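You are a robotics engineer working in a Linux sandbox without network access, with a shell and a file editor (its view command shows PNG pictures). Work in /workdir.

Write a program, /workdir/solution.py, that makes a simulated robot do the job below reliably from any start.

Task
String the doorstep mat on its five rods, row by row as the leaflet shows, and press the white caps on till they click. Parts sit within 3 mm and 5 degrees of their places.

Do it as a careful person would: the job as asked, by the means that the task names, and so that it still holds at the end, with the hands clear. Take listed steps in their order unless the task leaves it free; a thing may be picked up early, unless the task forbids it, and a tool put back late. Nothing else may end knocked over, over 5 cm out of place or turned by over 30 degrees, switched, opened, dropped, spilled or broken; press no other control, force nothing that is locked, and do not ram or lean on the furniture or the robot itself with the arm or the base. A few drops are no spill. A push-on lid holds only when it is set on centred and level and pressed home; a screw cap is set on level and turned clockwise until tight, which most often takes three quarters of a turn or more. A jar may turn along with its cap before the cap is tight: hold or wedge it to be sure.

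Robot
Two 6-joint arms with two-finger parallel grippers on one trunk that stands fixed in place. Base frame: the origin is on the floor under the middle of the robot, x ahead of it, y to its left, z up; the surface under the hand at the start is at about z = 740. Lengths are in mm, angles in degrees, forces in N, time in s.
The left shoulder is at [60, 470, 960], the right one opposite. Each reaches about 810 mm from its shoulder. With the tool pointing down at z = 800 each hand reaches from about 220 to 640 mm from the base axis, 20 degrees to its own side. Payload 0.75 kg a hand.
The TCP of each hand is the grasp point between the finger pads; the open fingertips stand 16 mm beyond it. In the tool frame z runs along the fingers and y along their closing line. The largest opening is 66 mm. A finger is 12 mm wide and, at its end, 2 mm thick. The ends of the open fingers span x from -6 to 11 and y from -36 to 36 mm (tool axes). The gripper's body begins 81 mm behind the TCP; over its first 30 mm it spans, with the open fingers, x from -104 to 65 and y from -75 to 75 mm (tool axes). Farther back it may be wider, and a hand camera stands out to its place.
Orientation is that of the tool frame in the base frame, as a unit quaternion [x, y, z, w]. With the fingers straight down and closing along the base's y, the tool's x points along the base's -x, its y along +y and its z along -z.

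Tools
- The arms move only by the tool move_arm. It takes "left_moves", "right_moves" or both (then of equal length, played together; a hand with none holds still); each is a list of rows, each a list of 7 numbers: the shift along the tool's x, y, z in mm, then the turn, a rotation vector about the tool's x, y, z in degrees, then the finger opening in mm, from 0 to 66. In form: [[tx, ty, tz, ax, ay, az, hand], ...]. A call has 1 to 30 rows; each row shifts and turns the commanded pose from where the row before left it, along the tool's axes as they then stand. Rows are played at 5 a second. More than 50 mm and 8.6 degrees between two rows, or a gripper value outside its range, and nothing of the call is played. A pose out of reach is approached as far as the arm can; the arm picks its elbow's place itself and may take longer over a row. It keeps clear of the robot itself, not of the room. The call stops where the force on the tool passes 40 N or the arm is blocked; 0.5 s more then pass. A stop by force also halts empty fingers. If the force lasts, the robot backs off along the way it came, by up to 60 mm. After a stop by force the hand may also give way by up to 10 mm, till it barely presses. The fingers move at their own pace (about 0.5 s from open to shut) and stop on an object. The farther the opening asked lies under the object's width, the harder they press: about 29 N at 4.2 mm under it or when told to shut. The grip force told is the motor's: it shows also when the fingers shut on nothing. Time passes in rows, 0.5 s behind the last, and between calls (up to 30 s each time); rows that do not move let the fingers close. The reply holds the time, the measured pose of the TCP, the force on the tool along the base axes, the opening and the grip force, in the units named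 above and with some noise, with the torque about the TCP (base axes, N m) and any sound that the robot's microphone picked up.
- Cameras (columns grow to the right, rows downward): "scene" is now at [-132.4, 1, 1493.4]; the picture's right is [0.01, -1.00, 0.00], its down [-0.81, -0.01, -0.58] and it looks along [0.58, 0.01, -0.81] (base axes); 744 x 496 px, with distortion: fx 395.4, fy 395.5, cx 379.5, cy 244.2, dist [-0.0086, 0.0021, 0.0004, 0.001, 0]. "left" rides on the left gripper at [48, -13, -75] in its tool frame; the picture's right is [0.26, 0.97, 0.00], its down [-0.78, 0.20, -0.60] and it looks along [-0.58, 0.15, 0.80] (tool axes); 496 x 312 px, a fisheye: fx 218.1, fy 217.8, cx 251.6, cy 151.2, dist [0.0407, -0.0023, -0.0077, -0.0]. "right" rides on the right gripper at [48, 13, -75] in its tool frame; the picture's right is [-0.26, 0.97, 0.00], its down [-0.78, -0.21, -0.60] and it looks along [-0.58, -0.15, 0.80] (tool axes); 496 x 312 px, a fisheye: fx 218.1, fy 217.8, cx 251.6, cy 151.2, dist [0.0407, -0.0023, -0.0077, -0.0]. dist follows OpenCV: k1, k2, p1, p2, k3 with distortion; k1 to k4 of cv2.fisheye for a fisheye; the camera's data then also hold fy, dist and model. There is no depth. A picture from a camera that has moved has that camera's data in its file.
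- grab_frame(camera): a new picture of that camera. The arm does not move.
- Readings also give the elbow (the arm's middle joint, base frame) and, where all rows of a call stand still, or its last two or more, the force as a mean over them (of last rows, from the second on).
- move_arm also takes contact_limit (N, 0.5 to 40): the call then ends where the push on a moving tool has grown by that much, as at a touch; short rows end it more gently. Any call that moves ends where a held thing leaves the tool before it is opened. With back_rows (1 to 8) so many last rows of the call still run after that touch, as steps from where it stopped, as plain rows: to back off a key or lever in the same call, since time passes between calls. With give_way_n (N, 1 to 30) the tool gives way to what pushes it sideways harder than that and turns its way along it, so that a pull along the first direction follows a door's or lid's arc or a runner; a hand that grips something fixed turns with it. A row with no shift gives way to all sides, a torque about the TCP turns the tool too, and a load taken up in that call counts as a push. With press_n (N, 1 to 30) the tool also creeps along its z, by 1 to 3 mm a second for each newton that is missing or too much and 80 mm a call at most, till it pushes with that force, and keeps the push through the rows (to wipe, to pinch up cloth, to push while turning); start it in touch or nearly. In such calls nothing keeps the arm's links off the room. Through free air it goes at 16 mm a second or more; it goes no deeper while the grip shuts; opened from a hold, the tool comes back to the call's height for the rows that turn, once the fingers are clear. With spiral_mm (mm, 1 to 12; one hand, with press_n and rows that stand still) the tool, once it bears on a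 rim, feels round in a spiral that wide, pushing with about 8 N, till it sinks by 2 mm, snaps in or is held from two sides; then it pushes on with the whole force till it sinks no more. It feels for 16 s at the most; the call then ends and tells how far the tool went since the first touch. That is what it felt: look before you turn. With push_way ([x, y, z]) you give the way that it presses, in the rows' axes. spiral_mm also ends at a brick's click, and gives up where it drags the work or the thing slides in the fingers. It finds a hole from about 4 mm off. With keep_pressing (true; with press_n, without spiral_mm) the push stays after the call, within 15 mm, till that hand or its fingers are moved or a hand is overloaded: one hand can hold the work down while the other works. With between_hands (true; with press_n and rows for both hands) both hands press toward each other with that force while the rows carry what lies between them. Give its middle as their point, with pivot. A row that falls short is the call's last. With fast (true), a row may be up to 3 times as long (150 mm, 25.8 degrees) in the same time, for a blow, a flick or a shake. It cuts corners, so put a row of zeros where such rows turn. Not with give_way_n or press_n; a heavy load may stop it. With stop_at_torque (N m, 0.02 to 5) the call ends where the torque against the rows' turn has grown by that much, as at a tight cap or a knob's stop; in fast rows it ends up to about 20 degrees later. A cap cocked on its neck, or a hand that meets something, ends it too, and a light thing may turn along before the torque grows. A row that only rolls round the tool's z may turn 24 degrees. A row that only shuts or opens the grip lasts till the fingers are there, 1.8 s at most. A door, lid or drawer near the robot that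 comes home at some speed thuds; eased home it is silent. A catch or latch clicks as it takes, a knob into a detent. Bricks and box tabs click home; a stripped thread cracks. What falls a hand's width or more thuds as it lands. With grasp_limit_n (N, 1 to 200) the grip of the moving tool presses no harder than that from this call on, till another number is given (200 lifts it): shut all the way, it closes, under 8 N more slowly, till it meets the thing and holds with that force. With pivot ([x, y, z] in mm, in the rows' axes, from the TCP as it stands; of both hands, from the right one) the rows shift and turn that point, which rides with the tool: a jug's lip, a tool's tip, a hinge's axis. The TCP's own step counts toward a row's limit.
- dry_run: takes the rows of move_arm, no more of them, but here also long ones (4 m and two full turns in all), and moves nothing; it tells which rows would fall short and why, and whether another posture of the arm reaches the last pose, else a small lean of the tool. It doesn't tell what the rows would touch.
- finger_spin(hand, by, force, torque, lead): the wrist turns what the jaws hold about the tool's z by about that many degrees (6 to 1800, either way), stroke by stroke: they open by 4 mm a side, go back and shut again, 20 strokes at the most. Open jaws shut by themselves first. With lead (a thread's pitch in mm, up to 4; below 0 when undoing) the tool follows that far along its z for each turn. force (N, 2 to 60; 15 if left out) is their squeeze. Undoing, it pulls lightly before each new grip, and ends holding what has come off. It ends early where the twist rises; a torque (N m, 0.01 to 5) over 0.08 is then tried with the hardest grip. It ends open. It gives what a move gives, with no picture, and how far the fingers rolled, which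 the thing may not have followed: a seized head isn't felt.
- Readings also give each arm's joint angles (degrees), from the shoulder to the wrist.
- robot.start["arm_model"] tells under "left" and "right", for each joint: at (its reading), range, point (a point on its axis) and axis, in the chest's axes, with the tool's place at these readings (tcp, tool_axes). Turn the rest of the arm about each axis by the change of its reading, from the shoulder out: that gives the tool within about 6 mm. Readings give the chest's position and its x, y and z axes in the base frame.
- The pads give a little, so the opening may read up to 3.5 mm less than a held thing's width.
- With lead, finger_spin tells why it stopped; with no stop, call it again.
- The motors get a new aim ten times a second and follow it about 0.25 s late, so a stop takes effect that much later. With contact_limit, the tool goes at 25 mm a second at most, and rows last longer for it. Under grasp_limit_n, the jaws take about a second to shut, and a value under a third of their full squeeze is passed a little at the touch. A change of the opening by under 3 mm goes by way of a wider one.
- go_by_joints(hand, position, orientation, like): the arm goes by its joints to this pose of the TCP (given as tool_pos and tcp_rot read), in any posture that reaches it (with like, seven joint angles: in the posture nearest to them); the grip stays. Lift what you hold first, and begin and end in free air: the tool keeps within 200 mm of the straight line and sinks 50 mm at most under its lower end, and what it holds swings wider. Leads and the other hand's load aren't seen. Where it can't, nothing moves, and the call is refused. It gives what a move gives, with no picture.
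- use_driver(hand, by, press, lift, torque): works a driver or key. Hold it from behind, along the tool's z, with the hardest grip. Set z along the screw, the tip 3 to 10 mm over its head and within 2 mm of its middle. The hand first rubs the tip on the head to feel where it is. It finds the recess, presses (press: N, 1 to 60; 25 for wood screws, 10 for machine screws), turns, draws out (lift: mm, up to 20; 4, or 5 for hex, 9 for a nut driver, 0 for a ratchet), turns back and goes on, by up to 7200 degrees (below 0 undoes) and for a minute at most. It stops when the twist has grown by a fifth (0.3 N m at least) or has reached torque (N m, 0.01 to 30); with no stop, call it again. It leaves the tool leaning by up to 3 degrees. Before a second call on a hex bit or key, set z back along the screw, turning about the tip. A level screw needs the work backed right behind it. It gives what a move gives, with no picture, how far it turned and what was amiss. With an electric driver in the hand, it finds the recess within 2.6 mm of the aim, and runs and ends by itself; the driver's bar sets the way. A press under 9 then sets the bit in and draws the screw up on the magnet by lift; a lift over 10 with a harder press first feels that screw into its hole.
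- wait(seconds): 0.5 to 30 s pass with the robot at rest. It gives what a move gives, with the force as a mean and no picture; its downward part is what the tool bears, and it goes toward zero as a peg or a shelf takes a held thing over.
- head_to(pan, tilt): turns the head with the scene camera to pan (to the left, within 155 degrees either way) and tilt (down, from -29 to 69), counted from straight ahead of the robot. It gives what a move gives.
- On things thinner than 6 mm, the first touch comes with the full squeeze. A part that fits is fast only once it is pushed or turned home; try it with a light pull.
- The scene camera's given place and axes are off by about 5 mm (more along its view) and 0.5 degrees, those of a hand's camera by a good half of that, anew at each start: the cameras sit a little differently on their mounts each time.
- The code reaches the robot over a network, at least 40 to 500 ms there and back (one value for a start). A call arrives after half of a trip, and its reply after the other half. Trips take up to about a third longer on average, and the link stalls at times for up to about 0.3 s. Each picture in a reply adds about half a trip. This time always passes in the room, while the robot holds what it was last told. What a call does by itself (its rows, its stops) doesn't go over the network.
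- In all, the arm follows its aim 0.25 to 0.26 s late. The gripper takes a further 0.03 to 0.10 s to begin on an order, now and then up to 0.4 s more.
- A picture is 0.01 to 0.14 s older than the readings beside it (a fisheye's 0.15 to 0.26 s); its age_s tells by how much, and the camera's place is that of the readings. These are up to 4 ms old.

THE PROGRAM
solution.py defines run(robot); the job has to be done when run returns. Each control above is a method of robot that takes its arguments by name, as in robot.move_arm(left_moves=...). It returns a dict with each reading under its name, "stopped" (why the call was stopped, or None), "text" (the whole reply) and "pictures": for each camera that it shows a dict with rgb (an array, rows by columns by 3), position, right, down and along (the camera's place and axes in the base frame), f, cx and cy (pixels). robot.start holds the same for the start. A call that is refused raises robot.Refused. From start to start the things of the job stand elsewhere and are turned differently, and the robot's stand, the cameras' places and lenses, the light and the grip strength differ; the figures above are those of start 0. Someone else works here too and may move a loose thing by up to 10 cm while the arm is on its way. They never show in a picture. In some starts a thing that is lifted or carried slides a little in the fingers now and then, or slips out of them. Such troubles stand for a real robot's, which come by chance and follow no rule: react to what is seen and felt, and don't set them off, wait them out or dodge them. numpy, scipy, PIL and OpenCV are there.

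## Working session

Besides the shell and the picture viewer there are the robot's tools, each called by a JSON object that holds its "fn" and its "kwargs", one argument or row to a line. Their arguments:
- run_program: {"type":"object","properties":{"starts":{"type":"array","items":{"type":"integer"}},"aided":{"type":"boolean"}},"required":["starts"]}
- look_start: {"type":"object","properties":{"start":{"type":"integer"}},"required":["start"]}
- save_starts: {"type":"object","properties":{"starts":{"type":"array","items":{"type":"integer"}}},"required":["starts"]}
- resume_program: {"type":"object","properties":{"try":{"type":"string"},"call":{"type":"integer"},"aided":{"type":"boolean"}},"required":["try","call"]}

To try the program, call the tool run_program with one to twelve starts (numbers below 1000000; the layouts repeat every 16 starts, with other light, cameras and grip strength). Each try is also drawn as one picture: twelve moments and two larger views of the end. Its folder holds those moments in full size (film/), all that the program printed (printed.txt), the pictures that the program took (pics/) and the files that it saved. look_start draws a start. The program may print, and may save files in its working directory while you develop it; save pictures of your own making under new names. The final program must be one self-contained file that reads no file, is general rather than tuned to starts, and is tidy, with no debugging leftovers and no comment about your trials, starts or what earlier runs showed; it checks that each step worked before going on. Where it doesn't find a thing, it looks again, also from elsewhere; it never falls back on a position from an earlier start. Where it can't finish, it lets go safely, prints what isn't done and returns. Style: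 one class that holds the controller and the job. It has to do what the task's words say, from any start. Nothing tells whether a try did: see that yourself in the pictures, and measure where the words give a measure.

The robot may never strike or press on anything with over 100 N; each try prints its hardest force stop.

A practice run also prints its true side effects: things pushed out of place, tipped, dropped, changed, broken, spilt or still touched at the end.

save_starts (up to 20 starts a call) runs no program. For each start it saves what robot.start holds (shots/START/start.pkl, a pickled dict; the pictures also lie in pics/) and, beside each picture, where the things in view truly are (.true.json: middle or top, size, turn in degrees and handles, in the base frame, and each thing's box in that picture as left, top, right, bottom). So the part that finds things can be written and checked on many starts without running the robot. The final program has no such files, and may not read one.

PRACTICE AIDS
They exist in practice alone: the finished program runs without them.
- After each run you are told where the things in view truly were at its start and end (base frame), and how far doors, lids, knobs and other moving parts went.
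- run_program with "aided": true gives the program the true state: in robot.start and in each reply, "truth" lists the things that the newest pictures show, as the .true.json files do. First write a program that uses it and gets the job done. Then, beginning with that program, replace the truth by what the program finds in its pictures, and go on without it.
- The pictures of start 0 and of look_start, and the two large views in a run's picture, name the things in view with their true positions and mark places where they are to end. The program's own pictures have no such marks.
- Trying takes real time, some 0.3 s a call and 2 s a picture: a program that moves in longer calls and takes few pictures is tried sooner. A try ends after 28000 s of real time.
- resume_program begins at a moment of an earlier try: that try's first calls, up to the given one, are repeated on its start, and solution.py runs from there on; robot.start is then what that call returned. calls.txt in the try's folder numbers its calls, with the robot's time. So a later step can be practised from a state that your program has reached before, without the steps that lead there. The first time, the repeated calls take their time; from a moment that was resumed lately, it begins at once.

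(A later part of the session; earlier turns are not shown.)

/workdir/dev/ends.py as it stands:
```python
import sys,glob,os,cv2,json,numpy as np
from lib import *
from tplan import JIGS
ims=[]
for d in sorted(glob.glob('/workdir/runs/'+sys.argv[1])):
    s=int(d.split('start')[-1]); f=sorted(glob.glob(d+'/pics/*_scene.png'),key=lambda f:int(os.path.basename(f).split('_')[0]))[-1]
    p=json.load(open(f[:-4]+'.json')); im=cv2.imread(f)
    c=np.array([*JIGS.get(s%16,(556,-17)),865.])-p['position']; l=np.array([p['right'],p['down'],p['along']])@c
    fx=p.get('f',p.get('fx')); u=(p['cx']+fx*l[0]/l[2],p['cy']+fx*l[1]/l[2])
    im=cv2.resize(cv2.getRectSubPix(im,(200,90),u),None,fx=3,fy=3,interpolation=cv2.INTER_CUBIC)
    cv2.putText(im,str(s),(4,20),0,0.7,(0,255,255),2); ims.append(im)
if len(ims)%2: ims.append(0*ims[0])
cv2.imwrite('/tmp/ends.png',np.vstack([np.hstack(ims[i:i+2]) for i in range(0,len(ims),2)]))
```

{"fn": "run_program", "kwargs": {
  "starts": [3008,3025,3042,3059,3076,3093,3110,3127]
}}

```text
start 3008: the program ran to its end; ended at 1906 s after 1032 calls; force stops 0; side effects: none; picture: runs/028_start3008/film.png
truly, at the start (base frame, mm): black mat link middle [392.0, 174.0, 764.0], turned -12.0 degrees; black mat link middle [345.0, 262.0, 764.0], turned -40.0 degrees; round spacer middle [358.0, 472.0, 755.0], turned -46.0 degrees; red mat link middle [313.0, -248.0, 764.0], turned -118.0 degrees; red mat link middle [665.0, -311.0, 764.0], turned -67.0 degrees; round spacer middle [556.0, 247.0, 764.0], turned -109.0 degrees; black mat link middle [569.0, 305.0, 764.0], turned 13.0 degrees; black mat link middle [687.0, 262.0, 764.0], turned -53.0 degrees; round spacer middle [562.0, 466.0, 755.0], turned 136.0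 degrees; red mat link middle [357.0, -45.0, 764.0], turned 119.0 degrees; red mat link middle [543.0, -387.0, 764.0], turned 42.0 degrees; round spacer middle [598.0, 413.0, 764.0], turned -80.0 degrees; long edge strip middle [481.0, 13.0, 760.0], turned 88.0 degrees; rod cap middle [336.0, -469.0, 758.0], turned -17.0 degrees; rod cap middle [441.0, -391.0, 758.0], turned 74.0 degrees; rod cap middle [443.0, -508.0, 749.0], turned 115.0 degrees
truly, at the end (base frame, mm): black mat link middle [556.0, 104.0, 794.0], turned -90.0 degrees; black mat link middle [557.0, 103.0, 854.0], turned -90.0 degrees; round spacer middle [556.0, 144.0, 884.0], turned -9.0 degrees; red mat link middle [556.0, -136.0, 884.0], turned 90.0 degrees; red mat link middle [556.0, 24.0, 824.0], turned 90.0 degrees; round spacer middle [556.0, -176.0, 794.0], turned -81.0 degrees; black mat link middle [556.0, -57.0, 794.0], turned -90.0 degrees; black mat link middle [557.0, -57.0, 854.0], turned -90.0 degrees; round spacer middle [556.0, -176.0, 854.0], turned 73.0 degrees; red mat link middle [556.0, 24.0, 884.0], turned 90.0 degrees; red mat link middle [557.0, -136.0, 824.0], turned 90.0 degrees; round spacer middle [556.0, 144.0, 824.0], turned -101.0 degrees; long edge strip middle [556.0, -16.0, 910.0], turned 90.0 degrees; rod cap middle [556.0, -176.0, 931.0], turned 84.0 degrees; rod cap middle [556.0, 144.0, 931.0], turned -54.0 degrees; rod cap middle [556.0, -96.0, 931.0], turned 59.0 degrees

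start 3025: the program ran to its end; ended at 1636 s after 873 calls; force stops 0; side effects: none; picture: runs/028_start3025/film.png
truly, at the start (base frame, mm): black mat link middle [317.0, 414.0, 764.0], turned -60.0 degrees; black mat link middle [486.0, 463.0, 762.0], turned 48.0 degrees; round spacer middle [575.0, 446.0, 764.0], turned 36.0 degrees; red mat link middle [348.0, -236.0, 764.0], turned 86.0 degrees; red mat link middle [511.0, -496.0, 762.0], turned -95.0 degrees; round spacer middle [680.0, 303.0, 764.0], turned 32.0 degrees; black mat link middle [488.0, 205.0, 764.0], turned -89.0 degrees; black mat link middle [531.0, 298.0, 764.0], turned 95.0 degrees; round spacer middle [681.0, 237.0, 764.0], turned -25.0 degrees; red mat link middle [614.0, -179.0, 764.0], turned 88.0 degrees; red mat link middle [476.0, -197.0, 764.0], turned 144.0 degrees; round spacer middle [351.0, 178.0, 764.0], turned 131.0 degrees; long edge strip middle [434.0, 110.0, 760.0], turned 93.0 degrees; rod cap middle [334.0, -386.0, 758.0], turned 61.0 degrees; rod cap middle [473.0, -311.0, 758.0], turned -74.0 degrees; rod cap middle [527.0, -343.0, 758.0], turned 89.0 degrees
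truly, at the end (base frame, mm): black mat link middle [556.0, -58.0, 854.0], turned -90.0 degrees; black mat link middle [556.0, 103.0, 854.0], turned -90.0 degrees; round spacer middle [556.0, 143.0, 884.0], turned -64.0 degrees; red mat link middle [556.0, 22.0, 884.0], turned -90.0 degrees; red mat link middle [557.0, -137.0, 884.0], turned 90.0 degrees; round spacer middle [557.0, 143.0, 824.0], turned 25.0 degrees; black mat link middle [556.0, 103.0, 794.0], turned -90.0 degrees; black mat link middle [556.0, -58.0, 794.0], turned 90.0 degrees; round spacer middle [556.0, -178.0, 794.0], turned -93.0 degrees; red mat link middle [557.0, 23.0, 824.0], turned 90.0 degrees; red mat link middle [556.0, -138.0, 824.0], turned -90.0 degrees; round spacer middle [556.0, -177.0, 854.0], turned 131.0 degrees; long edge strip middle [557.0, -17.0, 910.0], turned 90.0 degrees; rod cap middle [556.0, -177.0, 931.0], turned 54.0 degrees; rod cap middle [556.0, 143.0, 931.0], turned 74.0 degrees; rod cap middle [556.0, 63.0, 931.0], turned 158.0 degrees

start 3042: the program ran to its end; ended at 1863 s after 967 calls; force stops 0; side effects: none; picture: runs/028_start3042/film.png
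truly, at the start (base frame, mm): black mat link middle [427.0, 289.0, 764.0], turned -95.0 degrees; black mat link middle [678.0, 363.0, 764.0], turned 77.0 degrees; round spacer middle [480.0, 484.0, 755.0], turned -62.0 degrees; red mat link middle [398.0, -292.0, 764.0], turned -117.0 degrees; red mat link middle [648.0, -282.0, 764.0], turned 180.0 degrees; round spacer middle [562.0, 329.0, 764.0], turned -127.0 degrees; black mat link middle [494.0, 431.0, 764.0], turned -7.0 degrees; black mat link middle [563.0, 233.0, 764.0], turned -105.0 degrees; round spacer middle [326.0, 158.0, 764.0], turned -92.0 degrees; red mat link middle [300.0, -436.0, 764.0], turned -77.0 degrees; red mat link middle [305.0, -161.0, 764.0], turned 90.0 degrees; round spacer middle [364.0, 357.0, 764.0], turned 87.0 degrees; long edge strip middle [396.0, -17.0, 760.0], turned -90.0 degrees; rod cap middle [311.0, -293.0, 758.0], turned -148.0 degrees; rod cap middle [392.0, -436.0, 758.0], turned -80.0 degrees; rod cap middle [475.0, -453.0, 758.0], turned -89.0 degrees
truly, at the end (base frame, mm): black mat link middle [557.0, -57.0, 794.0], turned -90.0 degrees; black mat link middle [556.0, 102.0, 854.0], turned -90.0 degrees; round spacer middle [556.0, 142.0, 884.0], turned -65.0 degrees; red mat link middle [556.0, -137.0, 824.0], turned -90.0 degrees; red mat link middle [557.0, 22.0, 824.0], turned -90.0 degrees; round spacer middle [557.0, -177.0, 794.0], turned -23.0 degrees; black mat link middle [556.0, -57.0, 854.0], turned 90.0 degrees; black mat link middle [557.0, 102.0, 794.0], turned -90.0 degrees; round spacer middle [556.0, 142.0, 824.0], turned 173.0 degrees; red mat link middle [557.0, -137.0, 884.0], turned -90.0 degrees; red mat link middle [556.0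, 23.0, 884.0], turned 90.0 degrees; round spacer middle [557.0, -177.0, 854.0], turned 52.0 degrees; long edge strip middle [556.0, -17.0, 910.0], turned -90.0 degrees; rod cap middle [556.0, -97.0, 931.0], turned 140.0 degrees; rod cap middle [556.0, -177.0, 931.0], turned 61.0 degrees; rod cap middle [556.0, -17.0, 931.0], turned -20.0 degrees

start 3059: the program ran to its end; ended at 1559 s after 889 calls; force stops 0; side effects: none; picture: runs/028_start3059/film.png
truly, at the start (base frame, mm): black mat link middle [349.0, 488.0, 755.0], turned -171.0 degrees; black mat link middle [633.0, 292.0, 764.0], turned -95.0 degrees; round spacer middle [421.0, 169.0, 764.0], turned 37.0 degrees; red mat link middle [451.0, -499.0, 761.0], turned 34.0 degrees; red mat link middle [436.0, -302.0, 764.0], turned -90.0 degrees; round spacer middle [377.0, 156.0, 764.0], turned 166.0 degrees; black mat link middle [394.0, 257.0, 764.0], turned 178.0 degrees; black mat link middle [551.0, 441.0, 764.0], turned -162.0 degrees; round spacer middle [442.0, 322.0, 764.0], turned 175.0 degrees; red mat link middle [669.0, -446.0, 764.0], turned -76.0 degrees; red mat link middle [303.0, -366.0, 764.0], turned 91.0 degrees; round spacer middle [498.0, 145.0, 764.0], turned 157.0 degrees; long edge strip middle [413.0, -69.0, 760.0], turned 67.0 degrees; rod cap middle [401.0, -256.0, 758.0], turned -176.0 degrees; rod cap middle [440.0, -404.0, 758.0], turned 177.0 degrees; rod cap middle [476.0, -407.0, 758.0], turned -90.0 degrees
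truly, at the end (base frame, mm): black mat link middle [557.0, -56.0, 854.0], turned -90.0 degrees; black mat link middle [557.0, 104.0, 794.0], turned -90.0 degrees; round spacer middle [556.0, 144.0, 824.0], turned 14.0 degrees; red mat link middle [556.0, 24.0, 884.0], turned 90.0 degrees; red mat link middle [557.0, 24.0, 824.0], turned -90.0 degrees; round spacer middle [557.0, -176.0, 854.0], turned 173.0 degrees; black mat link middle [557.0, -56.0, 794.0], turned -90.0 degrees; black mat link middle [557.0, 103.0, 854.0], turned 90.0 degrees; round spacer middle [556.0, 143.0, 884.0], turned 162.0 degrees; red mat link middle [557.0, -136.0, 824.0], turned 90.0 degrees; red mat link middle [556.0, -136.0, 884.0], turned -90.0 degrees; round spacer middle [556.0, -176.0, 794.0], turned -105.0 degrees; long edge strip middle [556.0, -16.0, 910.0], turned 90.0 degrees; rod cap middle [556.0, 64.0, 931.0], turned -87.0 degrees; rod cap middle [556.0, -176.0, 931.0], turned -42.0 degrees; rod cap middle [556.0, -16.0, 931.0], turned -17.0 degrees

start 3076: the program ran to its end; ended at 1694 s after 1014 calls; force stops 0; side effects: none; picture: runs/028_start3076/film.png
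truly, at the start (base frame, mm): black mat link middle [352.0, 414.0, 764.0], turned -88.0 degrees; black mat link middle [444.0, 511.0, 762.0], turned 38.0 degrees; round spacer middle [525.0, 225.0, 764.0], turned -21.0 degrees; red mat link middle [435.0, -231.0, 764.0], turned -99.0 degrees; red mat link middle [527.0, -157.0, 764.0], turned 93.0 degrees; round spacer middle [548.0, 532.0, 755.0], turned -109.0 degrees; black mat link middle [736.0, 323.0, 764.0], turned -70.0 degrees; black mat link middle [612.0, 348.0, 764.0], turned -100.0 degrees; round spacer middle [363.0, 303.0, 764.0], turned -175.0 degrees; red mat link middle [666.0, -262.0, 764.0], turned 13.0 degrees; red mat link middle [363.0, -313.0, 764.0], turned 82.0 degrees; round spacer middle [484.0, 315.0, 764.0], turned 132.0 degrees; long edge strip middle [403.0, 75.0, 760.0], turned -109.0 degrees; rod cap middle [512.0, -512.0, 749.0], turned -173.0 degrees; rod cap middle [507.0, -384.0, 758.0], turned -145.0 degrees; rod cap middle [548.0, -344.0, 758.0], turned -63.0 degrees
truly, at the end (base frame, mm): black mat link middle [606.0, -6.0, 854.0], turned -90.0 degrees; black mat link middle [606.0, 153.0, 794.0], turned -90.0 degrees; round spacer middle [606.0, -127.0, 794.0], turned -149.0 degrees; red mat link middle [606.0, 74.0, 884.0], turned -91.0 degrees; red mat link middle [606.0, 73.0, 824.0], turned 90.0 degrees; round spacer middle [607.0, 193.0, 884.0], turned 90.0 degrees; black mat link middle [606.0, 152.0, 854.0], turned -90.0 degrees; black mat link middle [606.0, -7.0, 794.0], turned -90.0 degrees; round spacer middle [605.0, -127.0, 854.0], turned 170.0 degrees; red mat link middle [606.0, -87.0, 824.0], turned 90.0 degrees; red mat link middle [606.0, -87.0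, 884.0], turned -90.0 degrees; round spacer middle [606.0, 193.0, 824.0], turned 141.0 degrees; long edge strip middle [606.0, 34.0, 910.0], turned 90.0 degrees; rod cap middle [606.0, -47.0, 931.0], turned -73.0 degrees; rod cap middle [606.0, 33.0, 931.0], turned -60.0 degrees; rod cap middle [606.0, 193.0, 931.0], turned 176.0 degrees

start 3093: the program ran to its end; ended at 1722 s after 994 calls; force stops 0; side effects: none; picture: runs/028_start3093/film.png
truly, at the start (base frame, mm): black mat link middle [416.0, 268.0, 764.0], turned 38.0 degrees; black mat link middle [608.0, 82.0, 764.0], turned 90.0 degrees; round spacer middle [467.0, 112.0, 764.0], turned -27.0 degrees; red mat link middle [455.0, -162.0, 764.0], turned -83.0 degrees; red mat link middle [481.0, -427.0, 764.0], turned 140.0 degrees; round spacer middle [567.0, 284.0, 764.0], turned -131.0 degrees; black mat link middle [547.0, 195.0, 764.0], turned 12.0 degrees; black mat link middle [657.0, 277.0, 764.0], turned -30.0 degrees; round spacer middle [365.0, 439.0, 764.0], turned 121.0 degrees; red mat link middle [330.0, -41.0, 764.0], turned -85.0 degrees; red mat link middle [689.0, -315.0, 764.0], turned 123.0 degrees; round spacer middle [648.0, 359.0, 764.0], turned -123.0 degrees; long edge strip middle [396.0, -17.0, 760.0], turned -90.0 degrees; rod cap middle [361.0, -316.0, 758.0], turned -70.0 degrees; rod cap middle [407.0, -447.0, 758.0], turned -75.0 degrees; rod cap middle [413.0, -541.0, 749.0], turned -32.0 degrees
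truly, at the end (base frame, mm): black mat link middle [556.0, -57.0, 854.0], turned 90.0 degrees; black mat link middle [556.0, 104.0, 794.0], turned 90.0 degrees; round spacer middle [557.0, -176.0, 794.0], turned -7.0 degrees; red mat link middle [556.0, 24.0, 824.0], turned -90.0 degrees; red mat link middle [556.0, -137.0, 884.0], turned -89.0 degrees; round spacer middle [556.0, 144.0, 824.0], turned 159.0 degrees; black mat link middle [556.0, -57.0, 794.0], turned 90.0 degrees; black mat link middle [555.0, 103.0, 854.0], turned -90.0 degrees; round spacer middle [556.0, 144.0, 884.0], turned -129.0 degrees; red mat link middle [556.0, 23.0, 884.0], turned -90.0 degrees; red mat link middle [556.0, -137.0, 824.0], turned -90.0 degrees; round spacer middle [556.0, -177.0, 854.0], turned 21.0 degrees; long edge strip middle [555.0, -16.0, 910.0], turned -90.0 degrees; rod cap middle [556.0, -97.0, 931.0], turned 76.0 degrees; rod cap middle [556.0, 63.0, 931.0], turned -117.0 degrees; rod cap middle [556.0, -177.0, 931.0], turned 141.0 degrees

start 3110: the program ran to its end; ended at 1613 s after 917 calls; force stops 0; side effects: none; picture: runs/028_start3110/film.png
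truly, at the start (base frame, mm): black mat link middle [322.0, 435.0, 764.0], turned -122.0 degrees; black mat link middle [432.0, 623.0, 764.0], turned -7.0 degrees; round spacer middle [577.0, 580.0, 764.0], turned -129.0 degrees; red mat link middle [377.0, -275.0, 764.0], turned -16.0 degrees; red mat link middle [304.0, -103.0, 764.0], turned 84.0 degrees; round spacer middle [472.0, 258.0, 764.0], turned 63.0 degrees; black mat link middle [334.0, 195.0, 764.0], turned 115.0 degrees; black mat link middle [605.0, 479.0, 764.0], turned -78.0 degrees; round spacer middle [469.0, 378.0, 764.0], turned -111.0 degrees; red mat link middle [442.0, -102.0, 764.0], turned 18.0 degrees; red mat link middle [567.0, -191.0, 764.0], turned 98.0 degrees; round spacer middle [440.0, 443.0, 764.0], turned 18.0 degrees; long edge strip middle [396.0, 183.0, 760.0], turned -90.0 degrees; rod cap middle [285.0, -242.0, 750.0], turned -88.0 degrees; rod cap middle [372.0, -156.0, 758.0], turned 5.0 degrees; rod cap middle [416.0, -199.0, 758.0], turned 143.0 degrees
truly, at the end (base frame, mm): black mat link middle [556.0, 303.0, 854.0], turned 90.0 degrees; black mat link middle [556.0, 143.0, 854.0], turned 90.0 degrees; round spacer middle [557.0, 343.0, 884.0], turned -128.0 degrees; red mat link middle [555.0, 63.0, 884.0], turned -90.0 degrees; red mat link middle [556.0, 223.0, 884.0], turned 90.0 degrees; round spacer middle [556.0, 23.0, 794.0], turned 42.0 degrees; black mat link middle [556.0, 143.0, 794.0], turned 90.0 degrees; black mat link middle [557.0, 304.0, 794.0], turned -90.0 degrees; round spacer middle [556.0, 344.0, 824.0], turned 135.0 degrees; red mat link middle [556.0, 223.0, 824.0], turned -90.0 degrees; red mat link middle [556.0, 63.0, 824.0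], turned -90.0 degrees; round spacer middle [556.0, 23.0, 854.0], turned 25.0 degrees; long edge strip middle [556.0, 183.0, 910.0], turned 90.0 degrees; rod cap middle [556.0, 23.0, 931.0], turned 163.0 degrees; rod cap middle [556.0, 343.0, 931.0], turned 0.0 degrees; rod cap middle [556.0, 263.0, 931.0], turned -118.0 degrees

start 3127: the program ran to its end; ended at 1540 s after 873 calls; force stops 0; side effects: none; picture: runs/028_start3127/film.png
truly, at the start (base frame, mm): black mat link middle [476.0, 338.0, 764.0], turned 37.0 degrees; black mat link middle [617.0, 119.0, 764.0], turned -80.0 degrees; round spacer middle [333.0, 371.0, 764.0], turned 21.0 degrees; red mat link middle [622.0, -412.0, 752.0], turned -9.0 degrees; red mat link middle [494.0, -399.0, 762.0], turned -110.0 degrees; round spacer middle [391.0, 356.0, 764.0], turned 102.0 degrees; black mat link middle [636.0, 343.0, 764.0], turned -159.0 degrees; black mat link middle [387.0, 572.0, 761.0], turned 149.0 degrees; round spacer middle [400.0, 465.0, 764.0], turned -116.0 degrees; red mat link middle [506.0, -202.0, 764.0], turned -90.0 degrees; red mat link middle [318.0, -222.0, 764.0], turned 78.0 degrees; round spacer middle [487.0, 489.0, 764.0], turned 165.0 degrees; long edge strip middle [396.0, 83.0, 760.0], turned -90.0 degrees; rod cap middle [380.0, -281.0, 758.0], turned 9.0 degrees; rod cap middle [416.0, -235.0, 758.0], turned 170.0 degrees; rod cap middle [490.0, -293.0, 758.0], turned -179.0 degrees
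truly, at the end (base frame, mm): black mat link middle [556.0, 202.0, 854.0], turned -90.0 degrees; black mat link middle [556.0, 203.0, 794.0], turned -90.0 degrees; round spacer middle [556.0, -77.0, 854.0], turned 81.0 degrees; red mat link middle [556.0, -37.0, 884.0], turned -90.0 degrees; red mat link middle [556.0, 122.0, 884.0], turned -90.0 degrees; round spacer middle [555.0, -77.0, 794.0], turned 150.0 degrees; black mat link middle [555.0, 42.0, 794.0], turned 90.0 degrees; black mat link middle [556.0, 42.0, 854.0], turned -90.0 degrees; round spacer middle [556.0, 242.0, 884.0], turned -112.0 degrees; red mat link middle [556.0, 124.0, 824.0], turned -90.0 degrees; red mat link middle [556.0, -37.0, 824.0], turned 91.0 degrees; round spacer middle [557.0, 243.0, 824.0], turned -51.0 degrees; long edge strip middle [556.0, 82.0, 910.0], turned -90.0 degrees; rod cap middle [556.0, -77.0, 931.0], turned 83.0 degrees; rod cap middle [556.0, 163.0, 931.0], turned 9.0 degrees; rod cap middle [556.0, 83.0, 931.0], turned -93.0 degrees
```

```bash
cd /workdir/dev; python ends.py '028*'; wc -c ../runs/028*/printed.txt; cat seq.py; for s in 3008 3042 3093; do echo == $s; python seq.py 028_start$s 78 1500 | cut -c1-150; done; head -5 ../runs/028_start3008/calls.txt
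```

```text
0 ../runs/028_start3008/printed.txt
0 ../runs/028_start3025/printed.txt
0 ../runs/028_start3042/printed.txt
0 ../runs/028_start3059/printed.txt
0 ../runs/028_start3076/printed.txt
0 ../runs/028_start3093/printed.txt
0 ../runs/028_start3110/printed.txt
0 ../runs/028_start3127/printed.txt
0 total
import sys,glob,os,json
d=glob.glob('/workdir/runs/'+sys.argv[1])[0]
T={int(l.split()[0]):float(l.split()[1]) for l in open(d+'/calls.txt')}
o=''
for f in sorted(glob.glob(d+'/pics/*.json'),key=lambda f:int(os.path.basename(f).split('_')[0])):
    n,c=os.path.basename(f)[:-5].split('_'); p=json.load(open(f))
    if int(n)<int(sys.argv[2]) or int(n)>int(sys.argv[3]): continue
    o+='\n%s t%d:'%(n,T.get(int(n),0)) if c=='scene' else ' %s%s(%d,%d,%d)'%(n,c[0],*p['position'])
print(o)
== 3008
 080r(407,-477,955) 082r(422,-575,966) 085r(484,-483,974) 087r(338,-352,1065) 090r(350,-173,1016) 092r(424,-167,1031) 094r(546,-262,1021) 097r(484,-11
099 t217: 101r(430,-66,945) 104r(388,-107,1004) 106r(483,-105,1004) 108r(333,-109,1002) 113l(439,143,1019) 117r(380,-183,1027) 119r(319,-184,1034) 123
157 t375: 159l(261,167,852) 163l(277,186,823) 169l(278,185,793) 174l(277,185,821) 180l(544,209,994) 188l(541,209,966)
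198 t462:
199 t462: 201l(620,334,895) 206l(620,330,874) 212l(621,329,843) 217l(620,328,864)
228 t496: 230r(360,-45,815) 235r(359,5,830) 244r(360,5,801) 249r(362,6,824) 253r(550,-155,999) 265r(549,-155,967)
273 t576:
274 t576: 276l(494,238,900) 280l(542,202,877) 286l(543,201,848) 291l(542,200,870)
301 t619: 303r(327,-21,847) 308r(319,37,842) 313r(320,36,813) 318r(320,38,839) 323r(510,-243,1008) 332r(508,-244,981)
342 t690:
343 t691: 345l(609,408,922) 349l(614,418,889) 353l(614,418,860) 358l(613,417,883) 362l(570,140,1059) 371l(569,138,1030)
379 t752:
380 t753: 382r(594,-254,881) 386r(634,-257,866) 392r(634,-257,839) 397r(635,-257,864)
409 t799: 411l(401,172,822) 416l(397,112,819) 423l(398,113,790) 428l(399,113,813) 432l(544,110,983) 441l(543,110,963)
448 t873:
449 t874: 451r(452,-464,855) 456r(470,-438,841) 460r(470,-438,813) 465r(470,-439,837) 469r(549,-232,1009) 477r(547,-231,983)
486 t933:
487 t934: 489l(327,262,915) 491l(346,245,915) 495l(269,317,831) 500l(268,317,802) 505l(270,316,832) 509l(542,189,1004) 520l(543,189,970)
527 t1002:
528 t1003: 530l(645,399,839) 535l(673,359,830) 539l(674,360,798) 545l(673,361,825)
553 t1039: 555r(359,-42,814) 560r(354,8,825) 567r(356,8,795) 572r(355,8,819) 576r(549,-153,995) 589r(549,-154,963)
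597 t1110:
598 t1110: 600l(587,413,897) 605l(576,427,871) 610l(575,426,839) 615l(575,425,869)
624 t1160: 626r(358,-33,879) 630r(357,-12,855) 635r(357,-10,826) 640r(357,-11,847) 645r(489,-206,1018) 653r(490,-206,994)
660 t1250:
661 t1250: 663l(370,465,910)
665 t1258: 667l(397,450,1036) 669l(336,451,1036) 671l(454,387,1036) 673l(427,310,1031) 675l(319,134,1036) 677l(533,518,999) 679l(426,190,1028) 681l(59
755 t1427:
756 t1429: 758l(299,35,878) 762l(288,23,811) 770l(290,23,782) 775l(288,24,806) 781l(543,109,988) 789l(542,111,965)
795 t1494:
796 t1495: 798r(305,-256,915) 800r(322,-271,916) 804r(305,-243,893) 808r(305,-244,861) 813r(305,-243,885) 818r(570,-139,1060) 826r(571,-139,1031)
833 t1561:
834 t1562: 836r(427,-70,866) 843r(465,-85,812) 849r(464,-85,783) 854r(461,-88,872)
855 t1606: 859r(548,-118,984)
860 t1611: 868r(548,-119,961)
869 t1624:
875 t1629:
876 t1630: 878r(437,-330,894) 882r(486,-370,871) 886r(486,-371,842) 891r(486,-372,868)
901 t1672: 903l(352,24,872) 907l(333,-26,858) 912l(335,-26,828) 917l(335,-26,849) 921l(486,168,1027)
935 t1733:
936 t1734: 938r(550,-557,817) 943r(591,-359,810) 948r(592,-358,777) 953r(591,-357,800) 957r(502,-16,970)
970 t1799:
971 t1800: 973r(518,-600,801) 975r(588,-626,836) 979r(559,-575,800) 983r(560,-575,770) 988r(562,-575,794) 992r(470,-36,976) 997r(489,-75,993)
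1015 t1876:
1016 t1877: 1018r(459,-393,835) 1023r(429,-589,831) 1028r(429,-588,801) 1033r(431,-589,828) 1037r(481,-134,1005)
1050 t0:
1051 t0: 1053r(344,-460,908) 1055r(325,-471,907) 1059r(324,-398,853) 1063r(325,-398,826) 1068r(326,-396,852) 1071r(492,-206,1028)
1082 t0:
== 3042
 080r(405,-481,954) 082r(422,-575,968) 085r(486,-482,972) 087r(336,-351,1065) 090r(353,-175,1014) 092r(424,-166,1029) 094r(546,-260,1023) 097r(486,-11
099 t201: 101l(574,349,833) 107l(570,330,818) 112l(569,331,789) 117l(571,331,830) 122l(533,199,986) 131l(533,200,958)
141 t281:
142 t291: 144l(437,225,895) 149l(434,234,872) 154l(433,232,840) 160l(433,233,864)
169 t331: 172r(306,-154,807) 179r(310,-106,821) 183r(310,-109,791) 189r(311,-108,816) 193r(545,-150,979) 203r(545,-149,956)
212 t417:
213 t417: 215l(519,281,898) 219l(511,319,873) 226l(511,319,843) 235l(513,317,876)
245 t464: 247r(407,-114,845) 252r(311,-96,838) 258r(313,-94,809) 263r(315,-94,835) 267r(547,-254,1008) 280r(546,-253,979)
290 t556:
291 t556: 293l(423,231,853) 297l(310,147,890) 302l(311,147,859) 308l(312,147,886) 312l(544,146,1055) 320l(545,145,1030)
329 t641:
330 t642: 333r(665,-287,911) 337r(674,-285,884) 346r(674,-283,863) 353r(672,-284,880)
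364 t702: 367l(302,201,814) 372l(300,143,809) 376l(299,142,781) 381l(301,143,807) 386l(532,100,972) 395l(532,101,944)
402 t767:
403 t768: 405r(331,-383,855) 409r(347,-356,834) 413r(346,-357,805) 418r(348,-358,832) 421r(546,-227,999) 432r(546,-225,970)
440 t831:
441 t839: 443l(608,255,857) 447l(655,272,847) 455l(655,271,817) 460l(654,272,841) 466l(537,173,1004) 474l(537,175,975)
481 t923:
482 t923: 484l(427,409,899) 486l(486,360,899) 490l(444,417,875) 495l(444,417,846) 501l(444,416,870)
510 t979: 513r(312,-78,811) 518r(308,-21,808) 522r(307,-21,782) 527r(307,-21,804) 531r(545,-139,974) 541r(546,-139,947)
548 t1050:
549 t1051: 551l(408,309,902) 555l(316,336,873) 563l(317,336,845) 568l(320,336,875)
577 t1101: 579r(406,-78,875) 583r(379,-69,853) 587r(378,-69,824) 592r(378,-70,846) 596r(491,-200,1020) 605r(490,-201,990)
613 t1165:
614 t1167: 616l(493,599,848) 620l(437,547,832) 624l(439,549,802) 629l(439,550,828) 633l(515,209,1006) 641l(516,210,978)
648 t1245:
649 t1245: 651l(279,-39,841) 656l(275,-68,806) 660l(274,-70,778) 666l(274,-66,796) 670l(534,112,973) 678l(532,111,947)
685 t1314:
686 t1314: 688r(296,-315,856) 690r(241,-426,900) 694r(309,-511,838) 699r(307,-510,809) 704r(308,-512,834) 710r(548,-213,1015) 718r(545,-214,995)
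724 t1384:
725 t1385: 728r(377,-153,806) 733r(378,-118,808) 737r(379,-118,778) 742r(379,-118,801)
743 t1424: 747r(545,-118,968)
748 t1436: 757r(544,-118,943)
758 t1449:
763 t1459:
764 t1461: 766r(657,-387,898) 770r(591,-371,864) 778r(589,-370,833) 783r(590,-369,859)
792 t1512: 794l(283,-2,843) 798l(405,65,837) 805l(406,65,807) 810l(405,65,833) 814l(469,119,1012)
827 t1593:
828 t1594: 830r(533,-574,811) 835r(547,-342,815) 841r(547,-342,785) 846r(548,-341,811) 851r(496,-9,956) 855r(498,-11,975)
866 t1680: 869l(330,-36,837) 874l(393,-116,883) 878l(395,-120,854) 883l(395,-119,877) 888l(552,71,1048)
901 t1746:
902 t1748: 904r(503,-584,809) 907r(568,-412,878) 911r(422,-376,812) 916r(424,-376,783) 921r(427,-375,812) 924r(465,-26,967) 930r(475,-48,978)
946 t1825:
947 t1825: 949r(244,-239,869) 953r(319,-373,839) 959r(317,-372,807) 969r(318,-373,836) 972r(482,-126,1006)
986 t0:
987 t0: 989r(386,-524,877) 994r(434,-369,852) 1000r(434,-369,823) 1005r(434,-368,852) 1008r(492,-200,1021)
1020 t0:
== 3093
 080r(405,-480,952) 082r(421,-575,971) 085r(486,-487,974) 087r(334,-353,1064) 090r(352,-175,1014) 092r(422,-167,1028) 094r(545,-261,1024) 097r(487,-12
099 t231: 102l(590,292,862) 111l(586,206,835) 118l(586,206,807) 125l(585,206,986) 129l(539,231,1004) 139l(539,230,976)
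150 t322:
151 t323: 153l(414,182,847) 163l(473,166,855) 168l(472,166,826) 173l(472,168,969)
183 t378: 185r(309,21,839) 190r(302,106,830) 199r(301,103,796) 208r(301,105,832) 213r(538,-146,999) 223r(538,-149,969)
231 t447:
232 t448: 235r(385,14,842) 239r(398,44,828) 243r(398,43,796) 249r(397,43,817) 253r(495,-251,994) 261r(494,-249,967)
271 t519:
272 t520: 274l(560,300,913) 278l(562,302,882) 282l(562,303,855) 287l(561,303,875) 292l(569,151,1053) 300l(571,151,1026)
310 t573:
311 t573: 313r(439,-288,851) 318r(452,-288,815) 323r(451,-287,786) 328r(452,-287,809) 333r(538,-102,981) 343r(537,-100,949)
349 t630:
350 t635: 352r(589,-238,846) 358r(634,-239,856) 363r(633,-239,829) 368r(632,-238,865) 374r(542,-218,1020) 383r(542,-218,995)
390 t691:
391 t692: 393l(572,313,880) 397l(567,314,849) 402l(567,313,820) 407l(567,315,840) 411l(540,199,1013) 423l(541,196,987)
430 t755:
431 t757: 433l(377,217,897) 437l(385,229,873) 442l(384,228,848) 447l(382,228,870)
456 t799: 458r(312,21,841) 464r(307,50,820) 469r(306,49,790) 474r(308,49,812) 479r(539,-149,983) 489r(536,-148,957)
496 t871:
497 t872: 499l(653,375,914) 505l(677,354,884) 510l(678,354,857) 515l(677,353,871)
526 t915: 528r(332,76,906) 532r(332,80,882) 538r(330,81,854) 543r(330,81,874) 548r(562,-155,1047) 560r(562,-158,1023)
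568 t1002:
569 t1004: 571l(380,433,916) 574l(363,458,913) 579l(365,422,884) 583l(363,421,854) 588l(363,420,878) 594l(572,150,1054) 602l(571,149,1026)
609 t1066:
610 t1067: 612l(312,86,846) 618l(312,60,815) 623l(313,58,786)
630 t1098: 632l(316,89,848) 636l(307,59,816) 641l(310,59,785) 646l(309,56,808) 651l(539,119,999) 660l(537,119,969)
667 t1153:
668 t1153: 670r(423,-347,883) 674r(421,-358,849) 679r(420,-355,820) 684r(422,-355,848) 689r(539,-218,1014) 698r(540,-218,989)
704 t1197:
705 t1199: 708r(373,-158,804) 714r(374,-115,804) 723r(375,-115,776) 728r(377,-113,807)
729 t1244: 733r(538,-108,971)
734 t1251: 749r(540,-111,942)
750 t1281:
756 t1288:
757 t1288: 759r(385,-259,894) 763r(389,-277,872) 769r(389,-276,842) 774r(388,-275,872)
783 t1354: 785r(660,-440,903) 790r(681,-447,876) 799r(683,-447,853) 804r(684,-448,880)
814 t1401: 816l(411,-30,901) 819l(415,-9,911) 823l(417,-13,886) 829l(418,-14,856) 834l(418,-12,878) 839l(568,152,1055)
854 t1472:
855 t1473: 857r(466,-572,814) 861r(455,-528,807) 865r(456,-529,777) 870r(457,-529,805) 873r(491,-15,967) 876r(490,-14,978)
887 t1519: 889l(331,-30,865) 893l(346,-27,835) 898l(348,-29,809) 903l(349,-28,833) 908l(486,110,1008)
923 t1606:
924 t1606: 926r(525,-418,841) 930r(521,-453,819) 936r(521,-453,786) 941r(523,-452,833) 945r(478,-65,992)
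960 t1667:
961 t1676: 963r(544,-657,831) 965r(640,-582,892) 967r(503,-504,867)
969 t1684: 971r(278,-45,837) 975r(431,-134,839) 981r(433,-135,805) 986r(434,-133,834) 990r(477,-122,1012)
1002 t0:
1003 t0: 1005r(410,-540,893) 1007r(413,-553,904) 1011r(398,-546,878) 1015r(399,-545,850) 1025r(399,-546,876) 1030r(568,-166,1049)
1041 t0:
1 3.6 s move_arm
2 7.2 s move_arm
3 8.5 s head_to
4 8.8 s grab_frame
5 18.1 s move_arm
```

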